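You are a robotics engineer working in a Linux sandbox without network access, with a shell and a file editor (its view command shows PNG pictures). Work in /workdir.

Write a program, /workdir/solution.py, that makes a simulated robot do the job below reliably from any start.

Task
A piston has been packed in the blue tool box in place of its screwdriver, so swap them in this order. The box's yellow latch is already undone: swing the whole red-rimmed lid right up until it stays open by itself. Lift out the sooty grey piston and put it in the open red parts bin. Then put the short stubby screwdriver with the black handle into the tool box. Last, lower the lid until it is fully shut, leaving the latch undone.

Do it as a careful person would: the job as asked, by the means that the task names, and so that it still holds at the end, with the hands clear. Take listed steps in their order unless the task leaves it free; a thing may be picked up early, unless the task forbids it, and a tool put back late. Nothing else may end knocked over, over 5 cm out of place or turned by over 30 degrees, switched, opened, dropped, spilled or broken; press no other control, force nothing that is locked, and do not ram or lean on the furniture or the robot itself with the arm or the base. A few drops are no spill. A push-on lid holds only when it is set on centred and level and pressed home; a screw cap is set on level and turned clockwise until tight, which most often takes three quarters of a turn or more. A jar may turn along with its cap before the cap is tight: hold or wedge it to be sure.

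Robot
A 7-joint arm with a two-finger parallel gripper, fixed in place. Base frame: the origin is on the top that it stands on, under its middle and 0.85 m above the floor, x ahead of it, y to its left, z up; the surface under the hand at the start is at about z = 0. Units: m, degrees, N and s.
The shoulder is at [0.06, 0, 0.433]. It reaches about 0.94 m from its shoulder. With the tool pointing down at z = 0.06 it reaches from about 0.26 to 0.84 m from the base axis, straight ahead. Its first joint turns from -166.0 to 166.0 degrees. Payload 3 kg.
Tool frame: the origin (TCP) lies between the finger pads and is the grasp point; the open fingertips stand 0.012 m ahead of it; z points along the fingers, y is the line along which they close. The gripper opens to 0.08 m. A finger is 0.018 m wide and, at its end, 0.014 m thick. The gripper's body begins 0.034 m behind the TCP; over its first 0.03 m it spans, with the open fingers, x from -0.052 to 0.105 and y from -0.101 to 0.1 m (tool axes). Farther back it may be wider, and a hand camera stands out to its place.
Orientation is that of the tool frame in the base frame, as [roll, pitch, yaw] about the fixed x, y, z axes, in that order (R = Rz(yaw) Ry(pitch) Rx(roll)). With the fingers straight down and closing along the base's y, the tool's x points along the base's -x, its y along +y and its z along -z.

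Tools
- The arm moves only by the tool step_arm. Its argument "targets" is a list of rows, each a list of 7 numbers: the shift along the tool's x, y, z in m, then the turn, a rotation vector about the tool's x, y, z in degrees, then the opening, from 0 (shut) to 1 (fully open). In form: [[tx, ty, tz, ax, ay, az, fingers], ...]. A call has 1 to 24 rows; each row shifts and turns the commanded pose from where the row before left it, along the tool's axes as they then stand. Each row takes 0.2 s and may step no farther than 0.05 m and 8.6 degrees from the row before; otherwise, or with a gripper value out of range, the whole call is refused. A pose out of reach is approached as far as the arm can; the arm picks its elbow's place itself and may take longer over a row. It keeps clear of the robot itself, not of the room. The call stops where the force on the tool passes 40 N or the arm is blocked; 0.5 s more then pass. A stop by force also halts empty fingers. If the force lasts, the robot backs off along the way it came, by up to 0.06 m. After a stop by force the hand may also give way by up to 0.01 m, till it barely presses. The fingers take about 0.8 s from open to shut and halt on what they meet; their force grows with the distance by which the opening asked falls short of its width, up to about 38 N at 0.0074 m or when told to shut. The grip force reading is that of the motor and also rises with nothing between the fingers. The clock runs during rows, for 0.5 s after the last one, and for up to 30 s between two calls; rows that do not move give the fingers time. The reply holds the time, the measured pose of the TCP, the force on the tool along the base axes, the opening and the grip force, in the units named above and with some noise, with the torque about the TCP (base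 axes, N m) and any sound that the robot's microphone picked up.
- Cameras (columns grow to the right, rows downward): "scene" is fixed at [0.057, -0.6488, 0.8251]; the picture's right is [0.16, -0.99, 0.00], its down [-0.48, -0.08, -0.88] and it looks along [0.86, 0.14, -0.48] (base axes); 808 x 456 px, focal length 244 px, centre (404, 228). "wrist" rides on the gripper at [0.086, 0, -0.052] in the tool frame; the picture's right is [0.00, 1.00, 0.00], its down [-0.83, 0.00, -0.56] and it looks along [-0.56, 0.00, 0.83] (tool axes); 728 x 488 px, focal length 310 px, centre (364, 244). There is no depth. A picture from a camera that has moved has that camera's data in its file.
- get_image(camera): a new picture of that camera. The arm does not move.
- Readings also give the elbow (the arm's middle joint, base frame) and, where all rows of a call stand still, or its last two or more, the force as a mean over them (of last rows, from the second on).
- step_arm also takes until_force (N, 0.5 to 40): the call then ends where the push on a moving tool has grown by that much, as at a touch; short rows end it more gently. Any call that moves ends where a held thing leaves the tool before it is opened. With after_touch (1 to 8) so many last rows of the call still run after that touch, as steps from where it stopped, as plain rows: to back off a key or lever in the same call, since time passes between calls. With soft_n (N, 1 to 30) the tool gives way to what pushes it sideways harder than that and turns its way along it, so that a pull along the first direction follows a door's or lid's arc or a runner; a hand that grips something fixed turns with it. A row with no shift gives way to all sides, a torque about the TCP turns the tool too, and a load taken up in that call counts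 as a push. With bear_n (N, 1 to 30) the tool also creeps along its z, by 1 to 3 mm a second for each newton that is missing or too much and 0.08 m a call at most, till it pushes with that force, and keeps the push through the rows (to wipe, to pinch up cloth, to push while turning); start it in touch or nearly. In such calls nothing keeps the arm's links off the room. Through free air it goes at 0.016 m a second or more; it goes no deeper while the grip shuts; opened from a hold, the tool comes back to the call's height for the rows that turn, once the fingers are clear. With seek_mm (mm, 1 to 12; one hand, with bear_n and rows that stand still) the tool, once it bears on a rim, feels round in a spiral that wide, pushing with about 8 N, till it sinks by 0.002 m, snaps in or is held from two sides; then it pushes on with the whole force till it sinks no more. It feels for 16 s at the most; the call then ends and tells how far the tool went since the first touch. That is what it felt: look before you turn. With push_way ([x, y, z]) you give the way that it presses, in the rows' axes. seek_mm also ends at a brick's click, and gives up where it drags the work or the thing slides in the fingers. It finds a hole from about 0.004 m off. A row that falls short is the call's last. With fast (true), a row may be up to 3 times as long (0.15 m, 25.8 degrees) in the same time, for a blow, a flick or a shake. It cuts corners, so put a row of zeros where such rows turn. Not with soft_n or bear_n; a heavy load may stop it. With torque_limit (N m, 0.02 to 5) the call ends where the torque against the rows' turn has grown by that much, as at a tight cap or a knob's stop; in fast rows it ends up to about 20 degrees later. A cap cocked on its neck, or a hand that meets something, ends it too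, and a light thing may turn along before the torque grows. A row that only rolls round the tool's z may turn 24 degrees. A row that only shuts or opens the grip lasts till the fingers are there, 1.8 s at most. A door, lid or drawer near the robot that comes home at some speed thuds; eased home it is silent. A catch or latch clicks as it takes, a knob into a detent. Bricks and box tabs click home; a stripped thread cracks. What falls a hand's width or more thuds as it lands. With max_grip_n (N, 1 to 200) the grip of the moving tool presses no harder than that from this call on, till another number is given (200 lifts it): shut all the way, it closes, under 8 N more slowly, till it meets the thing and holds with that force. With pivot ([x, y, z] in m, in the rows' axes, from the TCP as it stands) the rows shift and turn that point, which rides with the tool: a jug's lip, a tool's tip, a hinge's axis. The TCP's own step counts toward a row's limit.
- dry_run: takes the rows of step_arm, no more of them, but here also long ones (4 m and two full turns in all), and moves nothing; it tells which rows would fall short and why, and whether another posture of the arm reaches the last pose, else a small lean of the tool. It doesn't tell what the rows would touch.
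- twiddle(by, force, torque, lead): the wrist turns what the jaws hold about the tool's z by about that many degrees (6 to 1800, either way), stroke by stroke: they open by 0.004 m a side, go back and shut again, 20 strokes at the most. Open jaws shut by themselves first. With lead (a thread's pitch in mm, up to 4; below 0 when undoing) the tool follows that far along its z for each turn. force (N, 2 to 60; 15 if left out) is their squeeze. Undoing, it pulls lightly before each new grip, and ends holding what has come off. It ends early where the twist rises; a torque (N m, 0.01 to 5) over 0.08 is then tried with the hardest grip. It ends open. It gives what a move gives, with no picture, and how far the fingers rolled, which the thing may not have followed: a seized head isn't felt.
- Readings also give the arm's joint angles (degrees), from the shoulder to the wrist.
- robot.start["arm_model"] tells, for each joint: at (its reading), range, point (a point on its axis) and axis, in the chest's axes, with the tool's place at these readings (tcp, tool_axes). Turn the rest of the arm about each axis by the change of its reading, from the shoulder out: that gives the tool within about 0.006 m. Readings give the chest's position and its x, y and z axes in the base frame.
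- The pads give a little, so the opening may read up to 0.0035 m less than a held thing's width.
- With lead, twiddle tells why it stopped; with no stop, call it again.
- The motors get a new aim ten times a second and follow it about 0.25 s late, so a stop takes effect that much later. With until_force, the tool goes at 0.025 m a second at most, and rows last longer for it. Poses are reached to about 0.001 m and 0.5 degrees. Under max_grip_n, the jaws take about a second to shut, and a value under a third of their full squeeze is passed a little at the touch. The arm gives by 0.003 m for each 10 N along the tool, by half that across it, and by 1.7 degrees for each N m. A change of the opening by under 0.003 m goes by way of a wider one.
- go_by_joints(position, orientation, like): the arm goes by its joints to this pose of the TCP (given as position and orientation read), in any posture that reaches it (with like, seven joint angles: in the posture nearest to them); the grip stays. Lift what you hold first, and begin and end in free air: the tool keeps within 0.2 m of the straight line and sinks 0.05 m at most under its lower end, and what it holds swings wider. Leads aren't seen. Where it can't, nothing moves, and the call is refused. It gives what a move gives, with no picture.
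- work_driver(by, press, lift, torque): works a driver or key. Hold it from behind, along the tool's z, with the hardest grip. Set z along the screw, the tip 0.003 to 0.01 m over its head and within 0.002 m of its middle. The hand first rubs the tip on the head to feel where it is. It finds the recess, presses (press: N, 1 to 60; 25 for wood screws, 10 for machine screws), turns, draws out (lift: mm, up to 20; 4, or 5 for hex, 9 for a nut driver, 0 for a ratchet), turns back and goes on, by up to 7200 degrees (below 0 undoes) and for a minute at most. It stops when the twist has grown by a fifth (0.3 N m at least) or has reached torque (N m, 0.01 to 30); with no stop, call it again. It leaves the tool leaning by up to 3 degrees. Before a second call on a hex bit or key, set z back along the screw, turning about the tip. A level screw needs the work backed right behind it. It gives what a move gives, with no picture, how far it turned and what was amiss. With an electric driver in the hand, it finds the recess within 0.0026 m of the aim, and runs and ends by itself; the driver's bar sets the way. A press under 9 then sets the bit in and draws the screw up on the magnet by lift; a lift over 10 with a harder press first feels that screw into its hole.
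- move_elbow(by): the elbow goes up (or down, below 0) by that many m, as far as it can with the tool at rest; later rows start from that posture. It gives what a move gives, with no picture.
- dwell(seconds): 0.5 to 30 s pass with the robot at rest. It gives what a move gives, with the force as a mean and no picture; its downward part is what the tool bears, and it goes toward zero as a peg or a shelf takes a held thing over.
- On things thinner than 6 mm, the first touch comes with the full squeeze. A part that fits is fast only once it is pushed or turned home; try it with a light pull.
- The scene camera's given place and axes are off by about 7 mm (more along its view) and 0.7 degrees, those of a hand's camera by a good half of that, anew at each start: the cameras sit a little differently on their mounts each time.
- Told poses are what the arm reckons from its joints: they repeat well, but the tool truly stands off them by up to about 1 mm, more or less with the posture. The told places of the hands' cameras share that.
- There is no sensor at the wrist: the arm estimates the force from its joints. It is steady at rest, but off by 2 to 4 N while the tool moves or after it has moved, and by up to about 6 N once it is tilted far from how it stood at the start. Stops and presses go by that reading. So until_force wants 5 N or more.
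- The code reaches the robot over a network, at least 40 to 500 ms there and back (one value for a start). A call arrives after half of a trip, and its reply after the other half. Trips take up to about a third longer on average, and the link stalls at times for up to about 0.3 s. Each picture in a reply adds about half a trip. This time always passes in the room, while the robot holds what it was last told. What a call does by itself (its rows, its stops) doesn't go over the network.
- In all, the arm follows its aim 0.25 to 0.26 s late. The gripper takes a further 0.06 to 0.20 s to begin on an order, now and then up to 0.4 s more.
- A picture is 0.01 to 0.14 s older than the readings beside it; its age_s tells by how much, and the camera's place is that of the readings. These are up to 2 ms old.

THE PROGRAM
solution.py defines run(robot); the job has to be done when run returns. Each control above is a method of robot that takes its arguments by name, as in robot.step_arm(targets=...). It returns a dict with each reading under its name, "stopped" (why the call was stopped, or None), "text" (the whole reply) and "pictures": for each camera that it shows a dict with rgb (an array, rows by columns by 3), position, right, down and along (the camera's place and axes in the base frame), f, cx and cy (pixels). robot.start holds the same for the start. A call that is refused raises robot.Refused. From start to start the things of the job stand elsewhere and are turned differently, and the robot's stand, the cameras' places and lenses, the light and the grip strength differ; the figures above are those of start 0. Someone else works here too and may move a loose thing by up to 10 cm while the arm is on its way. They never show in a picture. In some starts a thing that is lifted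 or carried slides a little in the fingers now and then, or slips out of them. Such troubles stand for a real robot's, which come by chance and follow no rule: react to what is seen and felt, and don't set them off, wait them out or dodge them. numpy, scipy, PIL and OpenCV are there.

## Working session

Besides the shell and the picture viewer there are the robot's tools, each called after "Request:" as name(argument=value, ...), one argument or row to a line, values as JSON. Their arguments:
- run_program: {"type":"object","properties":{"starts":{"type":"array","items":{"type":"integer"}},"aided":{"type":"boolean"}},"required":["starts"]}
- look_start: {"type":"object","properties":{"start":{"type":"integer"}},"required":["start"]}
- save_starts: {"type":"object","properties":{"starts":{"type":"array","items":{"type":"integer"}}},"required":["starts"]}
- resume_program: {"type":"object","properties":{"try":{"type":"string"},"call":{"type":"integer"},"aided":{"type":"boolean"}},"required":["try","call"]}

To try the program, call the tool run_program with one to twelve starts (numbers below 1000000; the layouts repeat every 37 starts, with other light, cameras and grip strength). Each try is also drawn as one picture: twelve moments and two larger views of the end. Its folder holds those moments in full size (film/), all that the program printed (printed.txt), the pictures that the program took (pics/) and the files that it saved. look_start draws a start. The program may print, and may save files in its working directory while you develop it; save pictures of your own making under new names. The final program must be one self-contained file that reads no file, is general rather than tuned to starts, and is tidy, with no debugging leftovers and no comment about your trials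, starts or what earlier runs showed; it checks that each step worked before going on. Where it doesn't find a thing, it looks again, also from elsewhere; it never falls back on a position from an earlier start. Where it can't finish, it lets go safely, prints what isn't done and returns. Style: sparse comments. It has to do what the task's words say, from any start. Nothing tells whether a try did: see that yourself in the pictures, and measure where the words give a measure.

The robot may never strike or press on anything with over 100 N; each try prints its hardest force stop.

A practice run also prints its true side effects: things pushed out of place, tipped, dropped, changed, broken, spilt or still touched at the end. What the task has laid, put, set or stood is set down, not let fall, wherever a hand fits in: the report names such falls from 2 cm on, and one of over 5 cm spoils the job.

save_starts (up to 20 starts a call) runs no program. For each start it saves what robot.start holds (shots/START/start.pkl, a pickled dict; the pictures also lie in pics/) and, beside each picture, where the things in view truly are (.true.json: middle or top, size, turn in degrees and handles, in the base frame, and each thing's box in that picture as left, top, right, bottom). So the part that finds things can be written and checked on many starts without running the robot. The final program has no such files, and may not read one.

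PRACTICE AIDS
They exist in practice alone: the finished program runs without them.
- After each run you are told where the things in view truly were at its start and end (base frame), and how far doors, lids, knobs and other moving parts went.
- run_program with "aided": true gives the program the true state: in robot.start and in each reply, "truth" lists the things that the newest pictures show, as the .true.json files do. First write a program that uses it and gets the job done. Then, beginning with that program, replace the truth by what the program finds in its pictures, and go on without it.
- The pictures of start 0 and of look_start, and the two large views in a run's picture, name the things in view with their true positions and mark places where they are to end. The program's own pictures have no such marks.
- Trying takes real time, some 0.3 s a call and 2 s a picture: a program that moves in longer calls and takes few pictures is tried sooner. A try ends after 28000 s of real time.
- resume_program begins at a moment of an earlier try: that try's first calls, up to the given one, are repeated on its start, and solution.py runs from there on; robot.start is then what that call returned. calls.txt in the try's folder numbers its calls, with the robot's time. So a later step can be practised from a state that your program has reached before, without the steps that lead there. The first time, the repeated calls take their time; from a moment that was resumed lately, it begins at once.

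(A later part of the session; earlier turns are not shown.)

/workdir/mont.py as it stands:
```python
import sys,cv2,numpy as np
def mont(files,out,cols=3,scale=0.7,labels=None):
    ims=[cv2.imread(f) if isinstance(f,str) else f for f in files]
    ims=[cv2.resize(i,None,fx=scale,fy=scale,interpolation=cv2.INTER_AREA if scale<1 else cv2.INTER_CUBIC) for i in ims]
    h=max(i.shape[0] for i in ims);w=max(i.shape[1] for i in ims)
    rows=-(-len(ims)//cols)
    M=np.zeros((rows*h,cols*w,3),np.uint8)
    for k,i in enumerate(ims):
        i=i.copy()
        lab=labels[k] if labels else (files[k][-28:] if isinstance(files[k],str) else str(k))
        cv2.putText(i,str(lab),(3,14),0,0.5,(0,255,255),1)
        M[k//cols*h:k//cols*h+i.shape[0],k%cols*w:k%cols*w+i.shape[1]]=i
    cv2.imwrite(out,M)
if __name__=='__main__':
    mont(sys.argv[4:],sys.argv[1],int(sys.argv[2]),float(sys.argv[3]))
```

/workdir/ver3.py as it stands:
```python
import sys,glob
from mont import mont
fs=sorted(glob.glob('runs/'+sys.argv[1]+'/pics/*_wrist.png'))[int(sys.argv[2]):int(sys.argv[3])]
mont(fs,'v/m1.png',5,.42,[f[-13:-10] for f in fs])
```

View /workdir/runs/082_start331/film.png

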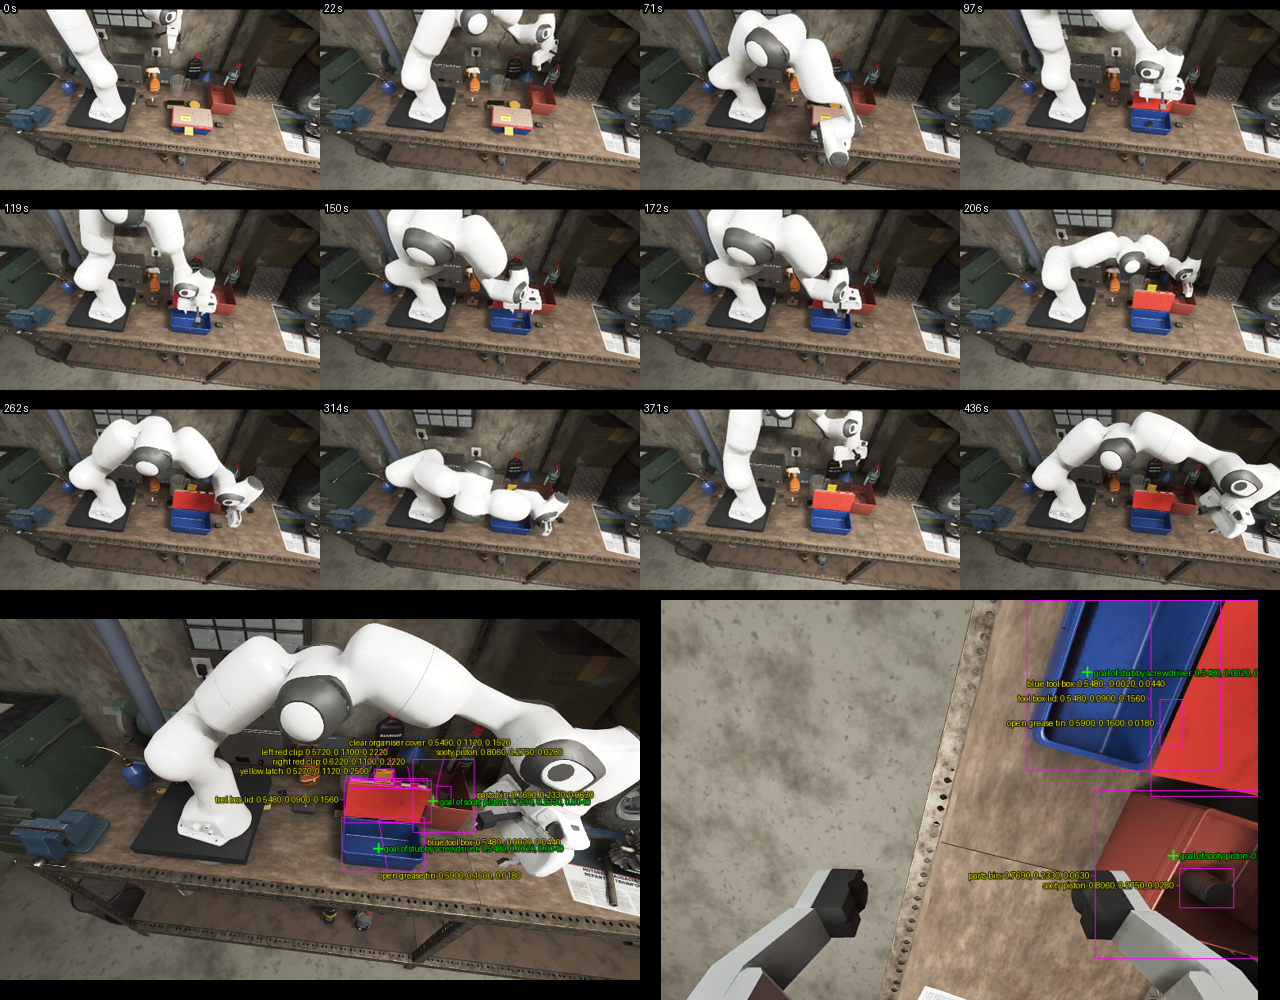

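View /workdir/v/m1.png

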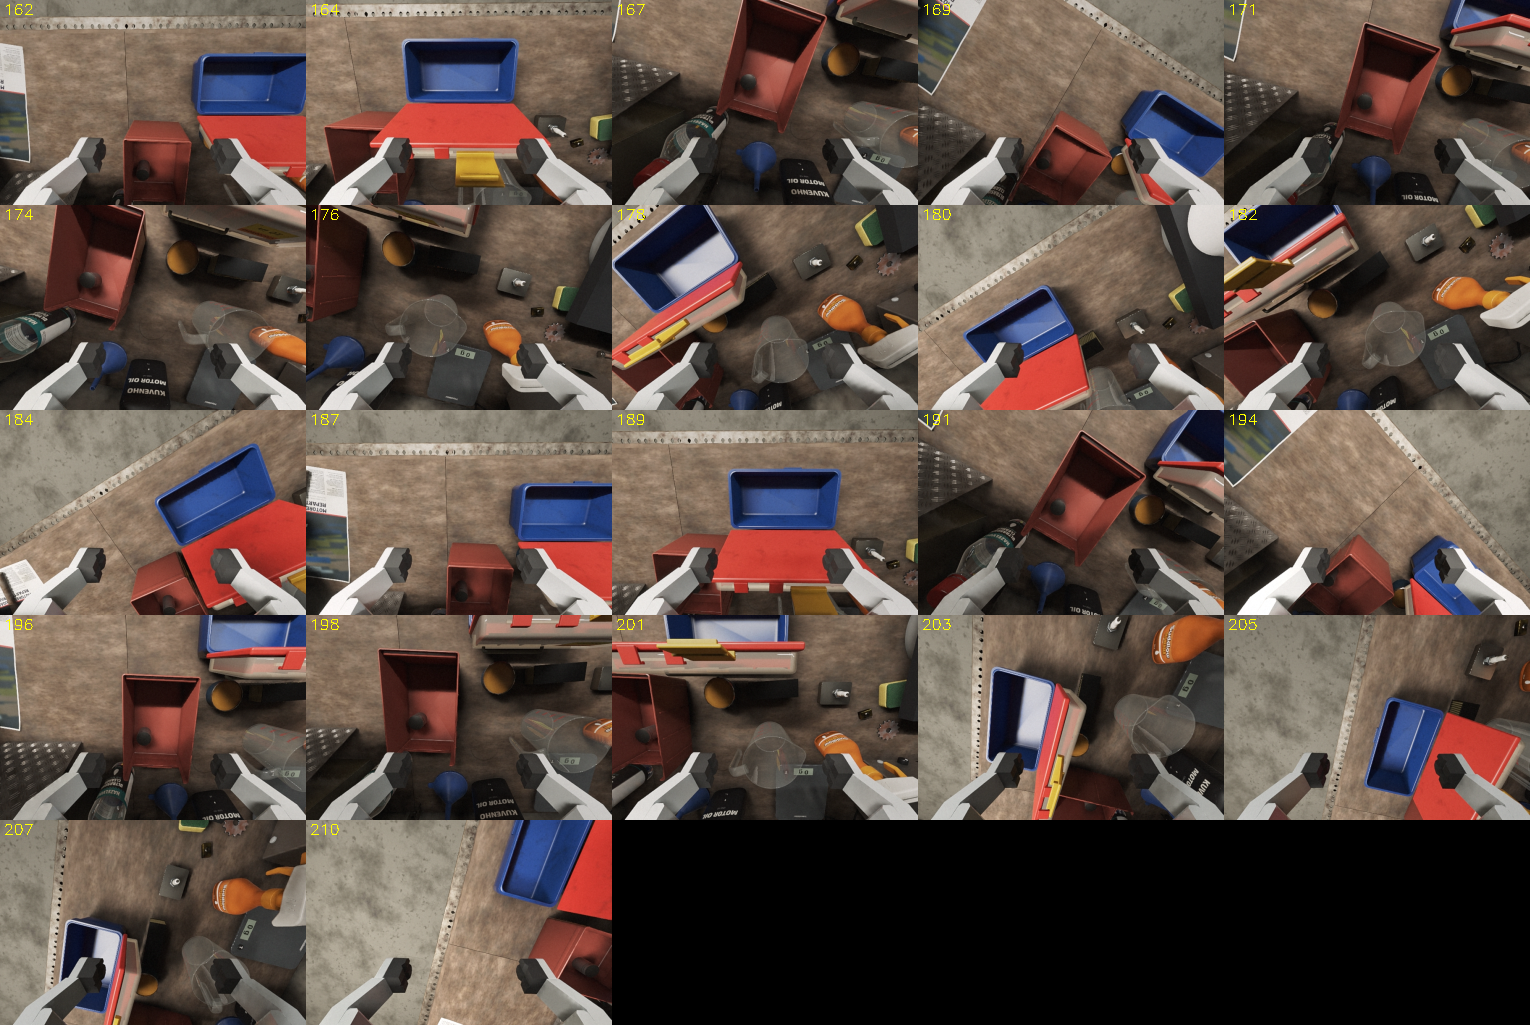

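```bash
cd /workdir && cat > solution.py <<'EOF'
def run(robot):
    print(robot.start['text'])
    for t in robot.start.get('truth',[]) or []:
        if 'screw' in str(t): print(t)
    for i in range(3):
        r=robot.get_image(camera='scene')
        print([t for t in r.get('truth',[]) if 'screwd' in str(t)])
        r=robot.get_image(camera='wrist')
        print([t for t in r.get('truth',[]) if 'screwd' in str(t)])
    print(robot.dwell(seconds=1)['text'])
EOF
```

```text
(no output)
```

Request:
resume_program(
  try="082_start331",
  call=126,
  aided=true,
)

```text
start 331: the program ran to its end; ended at 341 s after 7 calls; force stops 0; side effects: none; picture: runs/083_start331/film.png
truly, at the start (base frame, m): tool box lid middle [0.55, 0.004, 0.096], turned to -0.0 degrees (shut 0.0, open 100.0); parts bin top [0.769, 0.233, 0.004], turned 178.0 degrees; stubby screwdriver middle [0.769, 0.023, 0.017], turned 1.0 degrees; degreaser bottle trigger middle [0.241, 0.29, 0.18], turned to -0.0 degrees (shut 0.0, open 20.0); bottom right small-parts cabinet drawer middle [0.196, 0.545, 0.449], slid to 0.0 (shut 0.0, open 0.125); lid middle [0.59, 0.51, 0.216], turned 10.0 degrees; degreaser bottle middle [0.27, 0.3, 0.112], turned 20.0 degrees; measuring jug middle [0.47, 0.3, 0.073], turned 20.0 degrees; third right small-parts cabinet drawer middle [0.196, 0.545, 0.522], slid to 0.0 (shut 0.0, open 0.125); kitchen scale tare button middle [0.405, 0.404, 0.019], slid to -0.0 (shut 0.0, open 0.002); ultrasonic bath plug middle [0.25, 0.618, 0.16], turned 0.0 degrees; bottom third small-parts cabinet drawer middle [0.099, 0.545, 0.449], slid to 0.0 (shut 0.0, open 0.125); motor oil bottle middle [0.59, 0.51, 0.112], turned 10.0 degrees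; kitchen scale middle [0.35, 0.49, 0.009], turned 0.0 degrees; third third small-parts cabinet drawer middle [0.099, 0.545, 0.522], slid to 0.0 (shut 0.0, open 0.125); new spark plug middle [0.28, 0.16, 0.044], turned 0.0 degrees
truly, at the end (base frame, m): tool box lid middle [0.548, 0.09, 0.156], turned to 100.0 degrees (shut 0.0, open 100.0); blue tool box top [0.548, 0.002, 0.004], turned 0.0 degrees; blue tool box middle [0.548, -0.002, 0.044], turned 0.0 degrees; right red clip middle [0.622, 0.11, 0.222], turned to -0.0 degrees (shut 0.0, open 80.0); parts bin middle [0.769, 0.233, 0.063], turned 177.0 degrees; clear organiser cover middle [0.549, 0.112, 0.152], turned to 0.4 degrees (shut 0.0, open 85.0); open grease tin middle [0.59, 0.16, 0.018], turned 0.0 degrees; left red clip middle [0.572, 0.11, 0.222], turned to -0.0 degrees (shut 0.0, open 80.0); yellow latch middle [0.527, 0.112, 0.25], turned to 79.6 degrees (shut 0.0, open 80.0); new air filter middle [0.45, 0.15, 0.027], turned 4.0 degrees
truly, parts that move: tool box lid turns from 0 (shut) to 100 (open) degrees: -0 at the start, -0 to 100 on the way, 100 at the end; degreaser bottle trigger turns from 0 (shut) to 20 (open) degrees: -0 at the start, -0 to -0 on the way, -0 at the end; bottom right small-parts cabinet drawer slides from 0 (shut) to 125 (open) mm: 0 at the start, 0 to 0 on the way, 0 at the end; third right small-parts cabinet drawer slides from 0 (shut) to 125 (open) mm: 0 at the start, 0 to 0 on the way, 0 at the end; kitchen scale tare button slides from 0 (shut) to 2 (open) mm: -0 at the start, -0 to -0 on the way, -0 at the end; bottom third small-parts cabinet drawer slides from 0 (shut) to 125 (open) mm: 0 at the start, 0 to 0 on the way, 0 at the end; third third small-parts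 cabinet drawer slides from 0 (shut) to 125 (open) mm: 0 at the start, 0 to 0 on the way, 0 at the end; clear organiser cover turns from 0 (shut) to 85 (open) degrees: -0 at the start, -0 to 0.4 on the way, 0.4 at the end
clock: 338.7
position: [0.7671, -0.035, 0.0933]
orientation: [-177.4, 5.4, -65.5]
wrist_force: [1.3, -0.7, -0.1]
wrist_torque: [0.14, 0.18, 0.03]
grip_width: 0.0
grip_force: 23.8
joint angles: [-2.3, 56.5, -1.7, 82.9, 11.3, 41.4, -126.2]
elbow: [0.3688, -0.0149, 0.5391]
joints allow a turn about the tool's z of: [260.0, -110.0]
chest position: [-0.0, -0.0, 0.4331]
chest axes: [[1.0, 0.0, 0.0], [0.0, 1.0, 0.0], [0.0, 0.0, 1.0]]
heard: thud, thud
stopped in row 4: the held thing left the tool; the commanded pose is now the measured one
{'name': 'stubby screwdriver', 'centre': [0.637, -0.05, -0.606], 'size': [0.095, 0.036, 0.033], 'yaw': -152.0, 'tilt': 94, 'foot_top_z': [-0.656, -0.557], 'handles': [[0.64, -0.049, -0.632]]}
[{'name': 'stubby screwdriver', 'centre': [0.624, -0.003, -0.65], 'size': [0.095, 0.036, 0.033], 'yaw': 129.0, 'tilt': 20, 'foot_top_z': [-0.677, -0.624], 'handles': [[0.64, -0.023, -0.653]]}]
[{'name': 'stubby screwdriver', 'centre': [0.646, 0.025, -0.658], 'size': [0.095, 0.036, 0.033], 'yaw': 141.0, 'tilt': 120, 'foot_top_z': [-0.693, -0.624], 'handles': [[0.665, 0.009, -0.652]]}]
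[{'name': 'stubby screwdriver', 'centre': [0.654, 0.043, -0.66], 'size': [0.095, 0.036, 0.033], 'yaw': 166.0, 'tilt': 135, 'foot_top_z': [-0.695, -0.626], 'handles': [[0.679, 0.038, -0.654]]}]
[{'name': 'stubby screwdriver', 'centre': [0.656, 0.05, -0.658], 'size': [0.095, 0.036, 0.033], 'yaw': 173.0, 'tilt': 104, 'foot_top_z': [-0.688, -0.629], 'handles': [[0.681, 0.047, -0.654]]}]
[]
[]
clock: 341.4
position: [0.7671, -0.0353, 0.0933]
orientation: [-177.4, 5.4, -65.6]
wrist_force: [1.6, -0.2, -0.3]
mean force: [1.26, -0.04, -0.19]
wrist_torque: [0.09, 0.22, -0.04]
grip_width: 0.0
grip_force: 24.3
joint angles: [-2.3, 56.5, -1.7, 82.9, 11.3, 41.3, -126.1]
elbow: [0.3688, -0.0149, 0.5391]
chest position: [-0.0, -0.0, 0.4331]
chest axes: [[1.0, 0.0, 0.0], [0.0, 1.0, 0.0], [0.0, 0.0, 1.0]]
```

```bash
cd /workdir && python ver3.py 082_start324 7 22; grep -n dwell runs/082_start324/calls.txt; wc -l runs/082_start324/calls.txt
```

```text
150 runs/082_start324/calls.txt
```

View /workdir/v/m1.png

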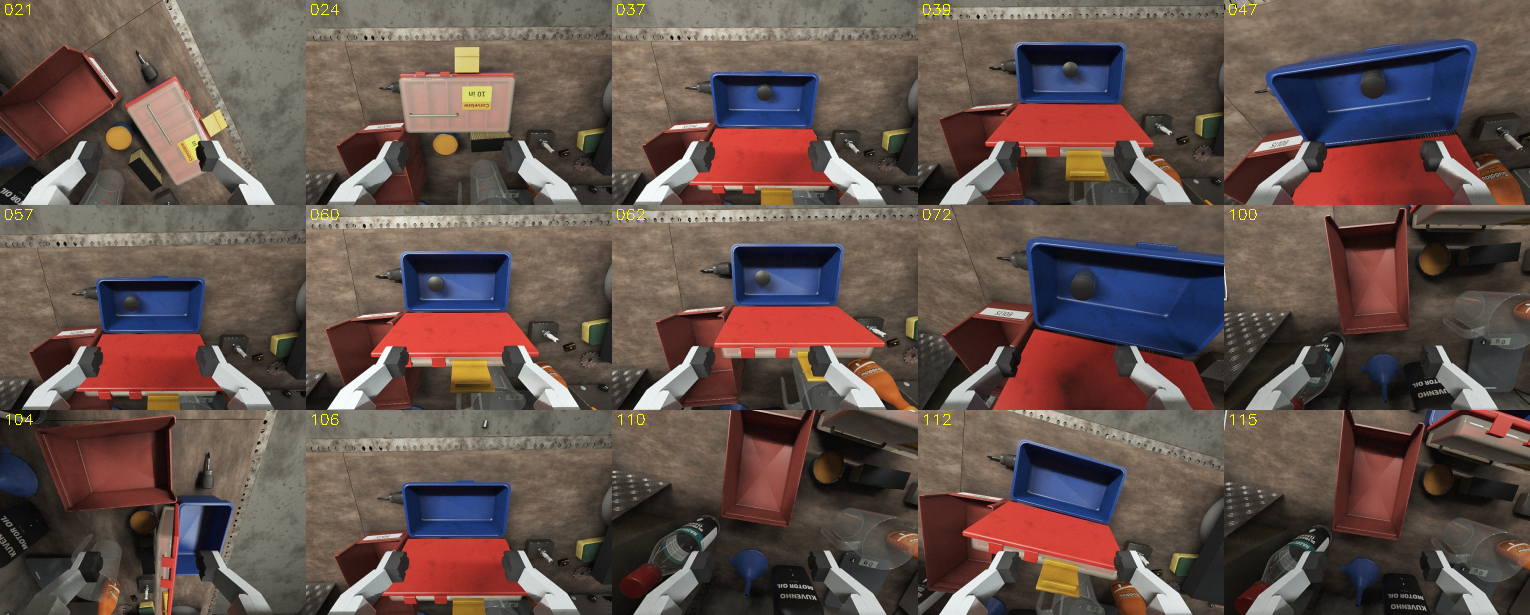

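```bash
cd /workdir && awk '{print $1,$2,$4}' runs/082_start324/calls.txt | sed -n 30,90p | tr '\n' ';'; cat > solution.py <<'EOF'
def run(robot):
    print(robot.start['text'])
    print([t for t in robot.start.get('truth',[]) or [] if 'piston' in str(t)])
EOF
cat src/b_arm.py
```

```text
30 70.8 get_image;31 84.9 step_arm;32 86.9 step_arm;33 88.6 go_by_joints;34 90.3 go_by_joints;35 92.1 go_by_joints;36 92.5 get_image;37 94.6 step_arm;38 100.3 step_arm;39 101.8 step_arm;40 104.9 step_arm;41 106.9 go_by_joints;42 108.6 go_by_joints;43 110.8 step_arm;44 111.2 get_image;45 113.5 step_arm;46 113.9 get_image;47 117.0 step_arm;48 117.4 get_image;49 136.6 step_arm;50 138.5 step_arm;51 140.0 step_arm;52 141.6 go_by_joints;53 143.3 go_by_joints;54 144.9 go_by_joints;55 146.2 step_arm;56 146.6 get_image;57 148.5 step_arm;58 154.2 step_arm;59 157.0 step_arm;60 159.0 step_arm;61 161.3 step_arm;62 168.9 step_arm;63 170.1 step_arm;64 171.4 step_arm;65 173.2 go_by_joints;66 174.7 go_by_joints;67 176.3 go_by_joints;68 177.6 step_arm;69 180.6 step_arm;70 182.1 go_by_joints;71 184.7 step_arm;72 185.8 go_by_joints;73 187.2 step_arm;74 189.1 go_by_joints;75 191.9 step_arm;76 193.6 step_arm;77 195.2 step_arm;78 196.8 go_by_joints;79 198.6 step_arm;80 199.0 get_image;81 204.1 step_arm;82 205.9 go_by_joints;83 206.3 get_image;84 211.5 step_arm;85 211.9 get_image;86 216.7 step_arm;87 218.2 go_by_joints;88 218.6 get_image;89 224.0 step_arm;90 224.4 get_image;class Arm:
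    """Turns absolute tool poses into the robot's relative rows."""

    def __init__(self, robot):
        self.robot = robot
        self.read(robot.start)
        self.aim = self.pose
        self.fingers = 0.0 if robot.start["grip_force"] > 3 else min(1.0, self.width / FULL_OPENING)

    def read(self, reply):
        self.reply = reply
        self.pose = pose(reply["position"], Rotation.from_euler("xyz", reply["orientation"], degrees=True).as_matrix())
        self.width = reply["grip_width"]
        self.force = np.array(reply["wrist_force"])
        self.joints = np.array(reply["joint angles"])

    def follow(self, poses, step=0.04, spin=8.0, **options):
        """Go through the poses; False if the arm stopped or fell short."""
        rows, ends, last = [], [], self.aim
        for goal in poses:
            shift, twist = at(goal) - at(last), rotvec(last[:3, :3].T @ goal[:3, :3])
            count = int(max(1, np.ceil(norm(shift) / step), np.ceil(norm(twist) / spin)))
            for _ in range(count):
                rows.append([*(shift / count @ last[:3, :3]).tolist(), *(twist / count).tolist(), float(self.fingers)])
                last = pose(at(last) + shift / count, last[:3, :3] @ turn(twist / count))
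                ends.append(last)
        for first in range(0, len(rows), 24):
            self.read(self.robot.step_arm(targets=rows[first:first + 24], **options))
            self.aim = ends[first:first + 24][-1]
            miss = inv(self.aim) @ self.pose
            if (self.reply["stopped"] or "out of reach" in self.reply["text"]
                    or norm(at(miss)) > 0.012 or norm(rotvec(miss[:3, :3])) > 5):
                LOG('STOP', self.reply["text"], *at(miss))
                self.aim = self.pose
                return False
        return True

    def move(self, goal, **options):
        return self.follow([goal], **options)

    def grip(self, opening, **options):
        self.fingers = float(np.clip(opening / FULL_OPENING, 0, 1))
        self.follow([self.aim, self.aim], **options)

    def sweep(self, goal, step):
        """Poses on a straight way to the goal, spinning the way that the last joint allows."""
        (yaw0, lean0), (yaw1, lean1) = yaw_and_lean(self.aim), yaw_and_lean(goal)
        bearing0, bearing1 = heading(at(self.aim) - SHOULDER), heading(at(goal) - SHOULDER)
        near0, near1 = bearing0 - self.joints[6], bearing1 - Posture(goal).joints[0, 6]
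        yaw0, yaw1 = near0 + wrap(yaw0 - near0), near1 + wrap(yaw1 - near1)
        shift = at(goal) - at(self.aim)
        t = np.linspace(0, 1, int(max(norm(shift) / step, (abs(yaw1 - yaw0) + norm(lean1 - lean0)) / 7.9)) + 2)
        return pose(at(self.aim) + np.outer(t, shift),
                    hand_axes(yaw0 + t * (yaw1 - yaw0), lean0 + np.outer(t, lean1 - lean0)))

    def swivel(self):
        """How far the elbow is swung about the line from the shoulder to the wrist."""
        wrist = apply(self.pose, WRIST_OFFSET * turn(-self.joints[6] * Z) @ X - HAND_LENGTH * Z)
        line = unit(wrist - SHOULDER)
        return angle_about(line, np.cross(Z, line), np.cross(self.reply["elbow"] - SHOULDER, line))

    def set_elbow(self, swivel=0.0):
        """Swings the elbow in short steps, so that the tool stays where it is."""
        if abs(swivel - self.swivel()) < 4:
            return
        aim = self.aim
        # With the hand in line with the forearm the wrist might turn over, so it is tilted meanwhile.
        for tilt in (0, 10, 20):
            tilted = pose(at(aim), turn(tilt * unit(np.cross(Z, at(aim) - SHOULDER))) @ aim[:3, :3])
            path = Posture(np.repeat([tilted], 200, 0), np.linspace(self.swivel(), swivel, 200)).joints
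            if path[:, 5].min() > 12:
                break
        if tilt and not self.move(tilted):
            raise Setback("the arm was stopped")
        LOG('TILT', tilt) if tilt else 0
        run = np.cumsum(np.abs(np.diff(path, axis=0, prepend=[self.joints])).max(1))
        for joints in path[np.searchsorted(run, np.linspace(0, run[-1], int(run[-1] / 28) + 2)[1:])]:
            if np.abs(joints - self.joints).max() > 100 or not self.go_by_joints(tilted, joints):
                LOG('ELBOWFLIP')
                break
            LOG('elbow', swivel, self.swivel())
        if tilt and not self.move(aim):
            raise Setback("the arm was stopped")
        LOG('TILTBACK', self.swivel()) if tilt else 0

    def right_wrist(self, free):
        """Swings the whole arm up and out to a free pose, where a wrist that has turned over is turned back."""
        def swung(T, by):
            return pose(SHOULDER, turn(by)) @ shifted(T, -SHOULDER)

        out = (at(self.aim) - SHOULDER) * [1, 1, 0]
        up = swung(self.aim, slant((at(free) - at(self.aim))[2] / norm(out)) * unit(np.cross(out, Z)))
        if self.follow([up, swung(up, (heading(at(free) - SHOULDER) - heading(out)) * Z)]):
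            self.go_by_joints(free, Posture(free).joints[0])

    def go_by_joints(self, goal, like):
        """False if the robot refuses."""
        angles = Rotation.from_matrix(goal[:3, :3]).as_euler("xyz", degrees=True)
        try:
            self.read(self.robot.go_by_joints(position=at(goal).tolist(), orientation=angles.tolist(), like=like.tolist()))
        except self.robot.Refused:
            return False
        self.aim = self.pose if self.reply["stopped"] else goal
        if self.reply["stopped"]:
            raise Setback("the arm was stopped")
        return True
```

```bash
cd /workdir && cat src/e_plan.py
```

```text
# ---------------------------------------------------------------- room for the arm

def edge_points(half):
    ends = corners(-half, half)
    return np.vstack([np.linspace(a, b, int(norm(b - a) / 0.009) + 2)
                      for a, b in itertools.combinations(ends, 2) if (a != b).sum() == 1])


class Blocks:
    """A union of cuboids, each given as (frame, one corner, the opposite corner)."""

    def __init__(self, blocks):
        frames = np.array([T @ pose(np.add(a, b) / 2) for T, a, b in blocks])
        halves = np.array([np.abs(np.subtract(a, b)) / 2 for _, a, b in blocks])
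        self.corners = np.vstack([apply(T, corners(-half, half)) for T, half in zip(frames, halves)])
        self.edges = np.vstack([apply(T, edge_points(half)) for T, half in zip(frames, halves)])
        self.to_local = inv(frames)[:, :3].swapaxes(0, 1).reshape(-1, 4).astype(np.float32)
        self.halves = halves.T[..., None].astype(np.float32)

    def gap(self, points):
        local = self.to_local[:, :3] @ points.reshape(-1, 3).T.astype(np.float32) + self.to_local[:, 3:]
        out = np.abs(local).reshape(*self.halves.shape[:2], -1) - self.halves
        gaps = np.sqrt((np.maximum(out, 0) ** 2).sum(0)) + np.minimum(out.max(0), 0)
        return gaps.min(0).reshape(points.shape[:-1])


@functools.lru_cache(None)
def hand_blocks(opening):
    level = np.eye(4)
    fingers = [(flat(0, 0, yaw) @ pose(opening / 2 * Y), *part) for yaw in (0, 180) for part in FINGER_PARTS]
    return Blocks(fingers + [
        (level, (-0.023, -0.102, -0.055), (0.023, 0.102, -0.034)),
        (level, (-0.027, -0.102, -0.075), (0.027, 0.102, -0.055)),
        (level, (-0.032, -0.102, -0.105), (0.032, 0.102, -0.075)),
        (level, (-0.03, -0.092, -0.14), (0.03, 0.0, -0.105)),
        (level, (-0.053, -0.017, -0.083), (-0.02, 0.017, -0.047)),
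        (level, (-0.042, -0.06, -0.105), (-0.02, 0.06, -0.055)),
        (level, (-0.036, -0.095, -0.105), (-0.02, 0.095, -0.055)),
        (level, (0.03, -0.007, -0.15), (0.1, 0.007, -0.09)),
        (pose((0.093, 0, -0.068), turn(-34 * Y)), (-0.0135, -0.0135, -0.0135), (0.0135, 0.0135, 0.0135)),
        (pose((0.053, 0, -0.079), turn(-23.5 * Y)), (-0.03, -0.007, -0.013), (0.03, 0.007, 0.0))])


def fingertips(poses, opening):
    return apply(poses, [(0, side * (opening / 2 + 0.006), 0.012) for side in (1, -1)]).swapaxes(0, 1)


def box_blocks(box, lid_angle):
    lid = lid_frame(box, lid_angle)
    walls = [(box @ flat(0, 0.004, yaw) @ pose((0, out, BOX_RIM), turn(-6 * X)), (-long, -0.006, -BOX_RIM), (long, 0, 0))
             for yaw, out, long in ((0, 0.067, 0.121), (90, 0.121, 0.067), (180, 0.067, 0.121), (270, 0.121, 0.067))]
    return walls + [(lid, (-0.126, -0.08, 0.086), (0.126, 0.073, 0.135)), (lid, (-0.05, -0.121, 0.092), (0.008, -0.066, 0.113))]


def bin_blocks(T):
    w, n, h = BIN_SIZE
    blocks = [(T, (-w, -n, 0), (w, 0.004 - n, BIN_FRONT)), (T, (-w, n - 0.004, 0), (w, n, h)),
              (T, (-w, 0.102, 0), (w, n, 0.112))]
    for side in (1, -1):
        blocks += [(T, (side * w, -n, 0), (side * (w - 0.004), n, h)), (T, (side * w, -n, 0), (side * 0.062, 0.004 - n, h))]
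    return blocks


def inset(T, hollow, points):
    """How far inside the walls of the box or bin the points lie."""
    local = apply(inv(T), points)[..., :2]
    return np.minimum(local - hollow[0], hollow[1] - local).min(-1)


# Balls round the wrist and forearm: offsets along the wrist's axis and the forearm, and the radius.
WRIST_BALLS = np.array([(0, 0, 0.056), (0.04, 0, 0.054), (0.08, 0, 0.053), (0.088, -0.05, 0.04), (0.08, -0.11, 0.04),
                        (0.03, -0.07, 0.05), (0.02, -0.14, 0.055), (0.05, -0.18, 0.05), (0, -0.22, 0.06)])
FLANGE_BALLS = np.array([(-0.125, 0.048), (-0.16, 0.048), (-0.2, 0.048), (-0.25, 0.05)])
HEADROOM = 0.605  # a shelf hangs over the bench
BALL_RADII = np.concatenate([WRIST_BALLS[:, 2], FLANGE_BALLS[:, 1]])
DRIFTS = (10, -10)  # the elbow strays a little while the arm moves


def arm_balls(poses, posture):
    return np.hstack([posture.wrist[:, None] + WRIST_BALLS[:, :2] @ np.stack([posture.wrist_axis, posture.forearm], 1),
                      apply(poses, np.outer(FLANGE_BALLS[:, 0], Z))])


class Clutter:
    """How high unknown things may stand: space is free where bare bench was seen through it."""
    CELL, HALF = 0.01, 0.7

    def __init__(self, middle):
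        self.grid = level_grid(middle, self.HALF, self.CELL, 0.0)
        self.heights = np.full(self.grid.shape[:2], HEADROOM, np.float32)

    def carve(self, view, bare):
        bare = cv2.erode(cv2.morphologyEx(bare * view.clear, cv2.MORPH_CLOSE, disc(2)), disc(3))
        for z in np.arange(0, 0.26, 0.02):
            free = view.sample(bare, self.grid + z * Z) > 0.9
            self.heights[free] = np.minimum(self.heights[free], z)

    def height(self, point):
        return lookup(self.heights, self.pixels(point[None]))[0]

    def depth(self, area):
        return cv2.distanceTransform(np.uint8(area), cv2.DIST_L2, 5) * self.CELL

    def pixels(self, points):
        return (points - self.grid[0, 0])[..., :2] / self.CELL


class Room:
    """The obstacles at one moment, and what it costs to put the tool among them."""

    def __init__(self, box, lid_angle, parts_bin, clutter, places, shunned=()):
        self.box, self.bin, self.clutter, self.shunned = box, parts_bin, clutter, shunned
        self.solid = Blocks(box_blocks(box, lid_angle) + bin_blocks(parts_bin))
        self.loose = np.vstack([apply(T, thing.points) for thing, T in places.items()] + [-Z])
        self.edges = self.solid.edges[self.solid.edges[:, 2] > 0.02]
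        known = self.inset(clutter.grid) > -0.025
        for T in places.values():
            known |= norm(clutter.grid - at(T)) < 0.05
        # The box stands at the bench's front edge, and the floor beyond may look like bench.
        behind = apply(inv(box), clutter.grid)[..., 1]
        bare = (known | (clutter.heights == 0)) & (behind > -0.14)
        self.heights = clutter.heights * ~known * (behind > -0.1)
        self.open_bench = clutter.depth(cv2.morphologyEx(np.uint8(bare), cv2.MORPH_CLOSE, disc(2)))

    def without_things(self):
        room = copy.copy(self)
        room.loose = self.loose[-1:]
        return room

    def inset(self, points):
        return np.maximum(inset(self.box, BOX_HOLLOW, points), inset(self.bin, BIN_HOLLOW, points))

    def floor(self, points):
        return FLOOR * (self.inset(points) > 0)

    def wall_between(self, a, b):
        return self.solid.gap(np.linspace(a, b, 24)).min(0) < 0.001

    def check(self, poses, swivel, opening, held=None):
        """For each pose: the posture, the gaps left at several parts, and how far it dips into unseen space."""
        posture, hand = Posture(poses, swivel), hand_blocks(round(opening, 3))
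        balls, tips = arm_balls(poses, posture), apply(poses, hand.corners)
        gaps = [self.solid.gap(tips).min(1), (self.solid.gap(balls) - BALL_RADII).min(1) - 0.008,
                2 * (tips[..., 2].min(1) - self.floor(at(poses))) + 0.001,
                10 * (HEADROOM - (balls[..., 2] + BALL_RADII)[:, [0, 2, -1]].max(1))]
        for points in (self.edges, self.loose):
            local = apply(inv(poses), points)
            near = (np.abs(local - (0.028, 0, -0.064)) < (0.115, 0.135, 0.11)).all(-1)
            gap = np.full(near.shape, 0.03)
            if near.any():
                gap[near] = hand.gap(local[near])
            gaps.append(gap.min(1))
        if held is not None:
            load = apply(poses, held[::3])
            gaps.append(self.solid.gap(load).min(1) + 0.002)
            tips = np.hstack([tips, load])
        lowest = np.hstack([tips, balls - np.outer(BALL_RADII, Z)])
        dip = ramp(lookup(self.heights, self.clutter.pixels(lowest)) - lowest[..., 2], 0, 0.03)
        return posture, np.stack(gaps, 1), (dip * (0.1 + np.exp(-lowest[..., 2] / 0.1))).sum(1)

    def cost(self, poses, swivel, opening, held=None, margin=0.008):
        """A price for each pose, and a fault that is above zero where the pose is not possible."""
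        posture, gaps, dip = self.check(poses, swivel, opening, held)
        price = 4 * (ramp(gaps, margin, 0) ** 2).sum(1) + ramp(posture.ease, 1, 0) ** 2 + 0.3 * dip
        return np.array([price, np.maximum(0, -posture.ease) + np.maximum(0, 0.002 - gaps).sum(1) / 0.004])

    def visit_cost(self, poses, swivel, opening, held=None):
        """The price and fault of going down to each pose and coming away again."""
        way = [poses] + [hover(poses, rise) for rise in (0, 0.035, 0.075, HOVER)]
        price, fault = self.cost(np.vstack(way), np.tile(swivel, len(way)), opening, held).reshape(2, len(way), -1).max(1)
        for drift in DRIFTS:
            strayed = Posture(poses, swivel + drift)
            gap = (self.solid.gap(arm_balls(poses, strayed)) - BALL_RADII).min(1)
            price += 1.5 * ramp(gap, 0.012, -0.02) + 0.7 * ramp(strayed.joints[:, 5], 14, 4)
        for T in self.shunned:
            price += 8 * ramp(norm(apply(poses - T, [0.04 * Y, -0.04 * Y])).max(1), 0.035, 0.015)
        return price + 0.15 * (swivel != 0) + (swivel / 60) ** 2, fault + np.maximum(0, -Posture(way[-1]).ease)


# ---------------------------------------------------------------- choosing poses

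HOVER, LOOKOUT_HEIGHT = 0.12, 0.304
BENDS = (0, -0.15, 0.15, -0.3, 0.3, -0.5, 0.5)
RANDOM = np.random.default_rng(0)


class Plan(collections.namedtuple("Plan", "pose swivel opening price fault")):
    """True if it is possible without touching anything."""

    def __bool__(self):
        return bool(self.fault <= 0.05)

    def rank(self):
        return not self, self.price + 15 * self.fault


def hover(T, rise=HOVER):
    """The pose drawn back along the fingers and then raised."""
    return shifted(T @ pose(-0.018 * Z), rise * Z)


def search(cost, poses, opening, reach):
    """Improves each pose at random, with the elbow's swivel, and keeps the best."""
    poses, swivels = np.repeat(poses, 3, 0), np.tile([0.0, 25.0, -25.0], len(poses))
    price, fault = cost(poses, swivels)
    best = np.argsort(price + 15 * fault)[:14]
    poses, swivels = poses[best], swivels[best]
    for scale in np.geomspace(1, 0.06, 24):
        tries = max(24, 160 // len(poses))
        steps = scale * RANDOM.normal(size=(len(poses) * tries, 7))
        steps *= (RANDOM.random(steps.shape) < 0.6) * RANDOM.uniform(0.3, 1.3, (len(steps), 1))
        steps[::tries] = 0
        poses, swivels = np.repeat(poses, tries, 0), np.repeat(swivels, tries) + 30 * steps[:, 6]
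        poses = pose(at(poses) + reach * steps[:, :3], poses[:, :3, :3] @ turn(12 * steps[:, 3:6]))
        swivels = np.clip(swivels, -55, 55) * (np.abs(swivels) > 6)
        price, fault = cost(poses, swivels)
        total = price + 15 * fault + 2 * (fault > 0) / scale
        best = total.reshape(-1, tries).argmin(1) + np.arange(0, len(total), tries)
        best = best[total[best].argsort()][:max(2, int(0.8 * len(best)))]
        poses, swivels = poses[best], swivels[best]
    LOG('  search', price[best[0]], fault[best[0]], swivels[0], *at(poses[0]), yaw_and_lean(poses[0])[0], *yaw_and_lean(poses[0])[1][:2])
    return Plan(poses[0], swivels[0], opening, price[best[0]], fault[best[0]])


def cheapest(plans, enough):
    tried = []
    for plan in plans:
        tried.append(plan)
        if plan and plan.price < enough:
            break
    return min(tried, key=Plan.rank)


def slant(sine):
    return np.degrees(np.arcsin(np.clip(sine, -1, 1)))


def excess(value, low, high):
    return np.abs(value - np.clip(value, low, high))


def seeds(room, places, yaws):
    """Poses at these places, leant as far as the reach or the box's end walls ask."""
    found = []
    for place, yaw in itertools.product(places, yaws):
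        out = (place - SHOULDER) * [1, 1, 0]
        lean = np.clip(400 * (norm(out) - 0.3 * place[2] - 0.76), 0, 32) * unit(out)
        if inset(room.box, BOX_HOLLOW, place) > 0:
            lean = 200 * (place - at(room.box))
        found.append(pose(place, hand_axes(yaw, np.cross(lean, Z))))
    return np.array(found)


def on_shaft(along):
    return along > 0.035


def plan_grip(room, thing, place, span, opening):
    """A grip across the thing; `span` is the least, best and greatest place along its axis."""
    upright, (low, along, high) = stands(place), span
    play = (0.003, 0.012 if opening == FULL_OPENING else 0.004, 0.004)
    shortfall = 0.003 if on_shaft(along) else 0.007

    def cost(poses, swivel):
        local = inv(poses) @ place
        axis = local[:, :3, 0]
        slide = -dot(at(local), axis)
        off = at(local) + slide[:, None] * axis
        askew, pitch = slant(axis[:, 1]), slant(axis[:, 0] if upright else axis[:, 2])
        price, fault = room.visit_cost(poses, swivel, opening)
        if thing is PISTON and not upright:
            # Its ends can be gripped well off the axis, but one of them is hollow.
            by_ends = np.abs(askew) > 65
            off[by_ends, ::2] *= 0.35
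            price += 2.0 * by_ends
            askew = 0.7 * ((askew + 45) % 90 - 45)
        price += ((off / play) ** 2).sum(1) + ((slide - along) / 0.005) ** 2 + (askew / 12) ** 2 + (pitch / 15) ** 2
        # The screwdriver only fits into the box with its tip away from the hand camera.
        price += 2.0 * (thing is DRIVER) * (axis[:, 0] > 0)
        higher_pad = slide + 0.018 * upright * np.abs(axis[:, 1])
        fault += (excess(higher_pad, low, high) + excess(norm(off[:, ::2]), 0, shortfall)) / 0.003 + excess(askew, -32, 32) / 10
        return price, fault + 9 * room.wall_between(*fingertips(poses, opening))

    yaw = heading(room.box[:3, 0] if upright else place[:3, 0])
    yaws = yaw + (np.arange(0, 360, 30) if upright else np.add.outer(range(0, 360, 90), [-20, 0, 0, 20]).ravel())
    return search(cost, seeds(room, [apply(place, along * X) + 0.002 * Z], yaws), opening, 0.007)


def easier_shifts(room, thing, place):
    """Short, free ways over the floor to where the thing is gripped more easily, the best first."""
    shifts = level_grid((0, 0), 0.09, 0.01, 0.0).reshape(-1, 3)
    path = at(place) + shifts[:, None] * np.linspace(0, 1, 12)[:, None]
    bench = lookup(room.open_bench, room.clutter.pixels(path))
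    free = (room.solid.gap(path[:, 2:]).min(1) > 0.008) & (bench.min(1) >= min(0.05, bench[0, 0]))
    free &= lookup(room.heights, room.clutter.pixels(path + 0.03 * unit(shifts)[:, None])).max(1) < 0.02
    yaws = heading(room.box[:3, 0] if thing is PISTON else place[:3, 0]) + np.arange(0, 360, 45 if thing is PISTON else 180)
    grips = pose((at(place) + 0.004 * Z + shifts)[:, None], hand_axes(yaws)).reshape(-1, 4, 4)
    price, fault = room.cost(grips, 20, 0.06, margin=0.012)
    price = (price + 15 * fault).reshape(len(shifts), -1).min(1) + norm(shifts) / 0.05
    now = price[norm(shifts).argmin()]
    price[~free | (norm(shifts) < 0.015)] = np.inf
    limit = max(0.8 * now, price.min() + 2)
    while price.min() < limit:
        shift = shifts[price.argmin()]
        price[unit(shifts) @ unit(shift) > 0.85] = np.inf
        yield shift


def plan_rake(room, thing, place, shift):
    """A pose with one open fingertip behind the thing, or else just over it, to draw it along."""
    way, body = unit(shift), thing.parts[0] @ place[:3, :3].T
    back, top = (-body @ way).max() + 0.012, body[:, 2].max()
    ends = [corners((-0.009, side * 0.04, 0.012), (0.009, side * 0.054, 0.012)) for side in (1, -1)]

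    def cost(poses, swivel):
        tips = np.array([apply(poses, end) for end in ends]) - at(place)
        lowest = (tips * softmax(-tips[..., 2:] / 0.003, axis=2)).sum(2)
        tip = lowest[norm(lowest + back * way).argmin(0), np.arange(len(poses))]
        behind, aside = -tip @ way, tip @ np.cross(Z, way)
        price, fault = room.visit_cost(poses, swivel, FULL_OPENING)
        price += ((behind - back) / 0.008) ** 2 + (tip[:, 2] / 0.01) ** 2 + (aside / 0.004) ** 2
        fault += (excess(behind, -0.002, back + 0.02) + excess(tip[:, 2], -1, top + 0.009) + excess(aside, -0.012, 0.012)) / 0.003
        sink = np.outer(np.maximum(0.003, tip[:, 2] - top + 0.006), Z)
        fault += room.without_things().cost(shifted(poses, 0.02 * way - sink), swivel, FULL_OPENING)[1]
        return price, fault + 9 * room.wall_between(at(place), at(place) + tip)

    starts = seeds(room, [at(place) - back * way / 2 + top * Z], heading(room.box[:3, 0]) + np.arange(0, 360, 15))
    return search(cost, np.vstack([starts @ pose((0, side, -0.012)) for side in (-0.046, 0.046)]), FULL_OPENING, 0.007)


def settled(hold, thing):
    """The thing's pose in the hand once the closing fingers have centred and squared it."""
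    axis = hold[:3, 0]
    square = np.sign(axis[1]) * Y if thing is PISTON and abs(axis[1]) > 0.7 else unit(axis * [1, 0, 1])
    slide = -at(hold) @ axis
    twist = turn(unit(np.cross(axis, square)) * slant(norm(np.cross(axis, square))))
    return pose((at(hold) + slide * (axis - square)) * [1, 0, 1], twist @ hold[:3, :3])


def fall(thing, places, floor):
    """How far the thing would sink if it were let go at these places."""
    return apply(places, [0 * X, thing.middle])[..., 2].max(-1) - floor - thing.rests[0][0][2, 3]


def plan_release(room, thing, hold, opening, starts, wish):
    """A pose that sets the held thing down gently; `wish` gives the price and fault of where it ends."""
    held = apply(hold, thing.points)

    def cost(poses, swivel):
        floor = room.floor(at(poses))
        gap = apply(poses, held)[..., 2].min(1) - floor
        drop = fall(thing, poses @ hold, floor)
        price, fault = np.add(room.visit_cost(poses, swivel, opening, held), wish(poses @ hold))
        return (price + (np.abs(gap) + drop) / 0.012 + 4 * ramp(drop, 0.012, 0.02),
                fault + excess(gap, -0.001, 1) / 0.003 + excess(drop, -1, 0.046) / 0.01)

    return search(cost, starts, opening, 0.014)


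def raised(poses, height):
    return shifted(poses, np.outer(np.maximum(0, height - poses[..., 2, 3]), Z))


def bent(sweep, bend, lag=0.0):
    """The sweep bowed sideways, with its shift lagging behind its turn."""
    shift, bow = at(sweep[-1]) - at(sweep[0]), np.sin(np.linspace(0, np.pi, len(sweep)))
    return shifted(sweep, np.outer(bow, bend * np.cross(Z, shift) - lag * shift))


def plan_way(room, sweep, swivels, opening):
    """The empty hand's straight sweep, raised and bent no more than needed."""
    heights = np.arange(0.05, 0.32, 0.025)
    ends = sum(np.maximum.accumulate(room.cost(raised(end, heights), swivel, opening)[1])
               for end, swivel in zip(sweep[[0, -1]], swivels))
    best = np.inf, None
    for (height, end_fault), bend in itertools.product(zip(heights, ends), BENDS):
        way = raised(bent(sweep, bend), height)
        price, fault = room.cost(way, 0, opening, margin=0.028)
        total = price.max() + price.mean() + 15 * (fault.sum() + end_fault) + way[:, 2, 3].mean() / 0.1 + abs(bend)
        if total < best[0]:
            best = total, way
    LOG('  way', best[0], best[1][:, 2, 3].max())
    return best[1]


def cheapest_levels(tolls):
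    """The least sum through a table of steps by levels, from level 0 to level 0, and the top level at each step."""
    totals, sources = np.where(np.arange(tolls.shape[1]) == 0, 0, np.inf), []
    for toll in tolls:
        climb = np.cumsum(toll) - toll / 2
        sums = totals[:, None] + (toll[:, None] + toll + np.abs(climb[:, None] - climb)) / 2
        totals = sums.min(0)
        sources.append(sums.argmin(0))
    levels = [0]
    for source in sources[::-1]:
        levels.insert(0, source[levels[0]])
    return totals[0], np.maximum(levels[:-1], levels[1:])


def plan_carry(room, sweep, swivels, opening, held):
    """A way that keeps the load low and far from the bench's edge, and rises only for a wall."""
    steps = np.r_[0, :len(sweep), -1]
    heights = np.arange(sweep[:, 2, 3].min(), 0.32, 0.015)
    swivel = np.tile([swivels[0], 0, *np.resize(DRIFTS, len(sweep) - 2), 0, swivels[1]], len(heights))
    sag = (0.012 - held[:, 2].min()) * Z  # the load may slide as far as the fingertips
    best = np.inf, None
    for bend, lag in itertools.product((*BENDS, -0.65, 0.65), (0, 0.32, -0.32)):
        way = bent(sweep, bend, lag)
        way[1:-1, 2, 3] = 0
        poses = np.vstack([raised(way[steps], height) for height in heights])
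        price, fault = room.cost(poses, swivel, opening, held, margin=0.022)
        fault += excess(room.solid.gap(apply(poses, held[::len(held) // 60]) - sag).min(1), 0.003, 9) / 0.004
        height = poses[:, 2, 3]
        # What slips out may bounce, and rolls mostly along the line on which the fingers close.
        landing = at(poses) + np.multiply.outer([-0.7, 0, 0.7], height[:, None] * poses[:, :3, 1])
        bench = lookup(room.open_bench, room.clutter.pixels(landing))
        risk = ramp(room.inset(at(poses)), 0.04, 0.01) * (height / 0.1) ** 2 * (0.5 + 3 * ramp(bench, 0.13, 0).mean(0))
        tolls = (1 + 4 * price + height / 0.5 + risk) / len(steps) + 15 * fault
        total, levels = cheapest_levels(tolls.reshape(len(heights), -1).T)
        if total + abs(bend) < best[0]:
            best = total + abs(bend), raised(way, heights[levels[1:-1]])
    LOG('  carry', best[0], *np.int32(100 * best[1][:, 2, 3]))
    return best[1]


def plan_lookout(room, now, point, aside):
    """A pose with the hand camera over the point, or that much aside of it, and a free sight."""
    spins, short = np.array(list(itertools.product(range(-180, 180, 15), (0, 0.05, 0.1)))).T
    axes = hand_axes(yaw_and_lean(now)[0] + spins) @ turn(np.outer(21 - 120 * short, Y))
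    out = (point + aside - axes @ HAND_CAMERA + short[:, None] * axes[..., 0] - SHOULDER) * [1, 1, 0]
    reach = np.clip(norm(out), 0.3, 0.76 + 0.2 * dot(axes[..., 2], unit(out)))
    poses = pose(SHOULDER * [1, 1, 0] + unit(out) * reach[:, None] + LOOKOUT_HEIGHT * Z, axes)
    price, fault = room.cost(poses, 0, FULL_OPENING, margin=0.035)
    sight = np.linspace(point * [1, 1, 0] + 0.04 * Z, apply(poses, [HAND_CAMERA])[:, 0], 60)
    price += 20 * ramp(room.solid.gap(sight), 0.025, 0).mean(0)
    return poses[np.argmin(price + 99 * fault + (np.abs(norm(out) - reach) + short) / 0.05 + np.abs(spins) / 90)]
```

Request:
resume_program(
  try="082_start324",
  call=73,
  aided=true,
)

```text
start 324: the program ran to its end; ended at 187 s after 0 calls; force stops 0; side effects: piston on the floor; picture: runs/084_start324/film.png
truly, at the start (base frame, m): tool box lid middle [0.55, 0.004, 0.096], turned to -0.0 degrees (shut 0.0, open 100.0); stubby screwdriver middle [0.732, -0.017, 0.017], turned 5.0 degrees; degreaser bottle trigger middle [0.241, 0.29, 0.18], turned to -0.0 degrees (shut 0.0, open 20.0); bottom right small-parts cabinet drawer middle [0.196, 0.545, 0.449], slid to 0.0 (shut 0.0, open 0.125); degreaser bottle middle [0.27, 0.3, 0.112], turned 20.0 degrees; third right small-parts cabinet drawer middle [0.196, 0.545, 0.522], slid to 0.0 (shut 0.0, open 0.125); bottom third small-parts cabinet drawer middle [0.099, 0.545, 0.449], slid to 0.0 (shut 0.0, open 0.125); second right small-parts cabinet drawer middle [0.196, 0.545, 0.595], slid to 0.0 (shut 0.0, open 0.125); measuring jug middle [0.47, 0.3, 0.073], turned 20.0 degrees; third third small-parts cabinet drawer middle [0.099, 0.545, 0.522], slid to 0.0 (shut 0.0, open 0.125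); new spark plug middle [0.28, 0.16, 0.044], turned 0.0 degrees; spark plug stand middle [0.28, 0.16, 0.011], turned 0.0 degrees; bath lid middle [0.03, 0.452, 0.196], turned 0.0 degrees; second third small-parts cabinet drawer middle [0.099, 0.545, 0.595], slid to 0.0 (shut 0.0, open 0.125); top right small-parts cabinet drawer middle [0.196, 0.545, 0.668], slid to 0.0 (shut 0.0, open 0.125); new air filter middle [0.45, 0.15, 0.027], turned 4.0 degrees
truly, at the end (base frame, m): tool box lid middle [0.548, 0.091, 0.156], turned to 100.0 degrees (shut 0.0, open 100.0); parts bin top [0.751, 0.205, 0.004], turned 5.0 degrees; stubby screwdriver middle [0.732, -0.017, 0.017], turned 4.0 degrees; parts bin middle [0.751, 0.205, 0.063], turned 5.0 degrees; clear organiser cover middle [0.55, 0.113, 0.152], turned to 0.4 degrees (shut 0.0, open 85.0); yellow latch middle [0.528, 0.114, 0.25], turned to 78.5 degrees (shut 0.0, open 80.0); open grease tin middle [0.59, 0.16, 0.018], turned 0.0 degrees; blue tool box middle [0.547, -0.001, 0.044], turned -1.0 degrees; cleaner bottle middle [0.88, 0.41, 0.122], turned 10.0 degrees; new air filter middle [0.45, 0.15, 0.027], turned 4.0 degrees; measuring jug middle [0.47, 0.3, 0.073], turned 20.0 degrees; tread plate middle [1.125, 0.356, 0.117], turned 0.0 degrees
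truly, parts that move: tool box lid turns from 0 (shut) to 100 (open) degrees: -0 at the start, -0 to 100 on the way, 100 at the end; degreaser bottle trigger turns from 0 (shut) to 20 (open) degrees: -0 at the start, -0 to -0 on the way, -0 at the end; bottom right small-parts cabinet drawer slides from 0 (shut) to 125 (open) mm: 0 at the start, 0 to 0 on the way, 0 at the end; third right small-parts cabinet drawer slides from 0 (shut) to 125 (open) mm: 0 at the start, 0 to 0 on the way, 0 at the end; bottom third small-parts cabinet drawer slides from 0 (shut) to 125 (open) mm: 0 at the start, 0 to 0 on the way, 0 at the end; second right small-parts cabinet drawer slides from 0 (shut) to 125 (open) mm: 0 at the start, 0 to 0 on the way, 0 at the end; third third small-parts cabinet drawer slides from 0 (shut) to 125 (open) mm: 0 at the start, 0 to 0 on the way, 0 at the end; second third small-parts cabinet drawer slides from 0 (shut) to 125 (open) mm: 0 at the start, 0 to 0 on the way, 0 at the end
clock: 187.2
position: [0.7701, 0.098, 0.2091]
orientation: [-170.2, -11.5, -158.7]
wrist_force: [-1.7, -1.4, -1.0]
wrist_torque: [0.11, -0.34, 0.08]
grip_width: 0.0
grip_force: 26.3
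joint angles: [15.6, 51.1, -7.3, 72.7, -6.7, 65.9, -8.4]
elbow: [0.349, 0.0702, 0.568]
joints allow a turn about the tool's z of: [140.0, -210.0]
chest position: [0.0, 0.0002, 0.4329]
chest axes: [[1.0, 0.0, 0.0], [0.0, 1.0, 0.0], [0.0, 0.0, 1.0]]
heard: thud
[]
```

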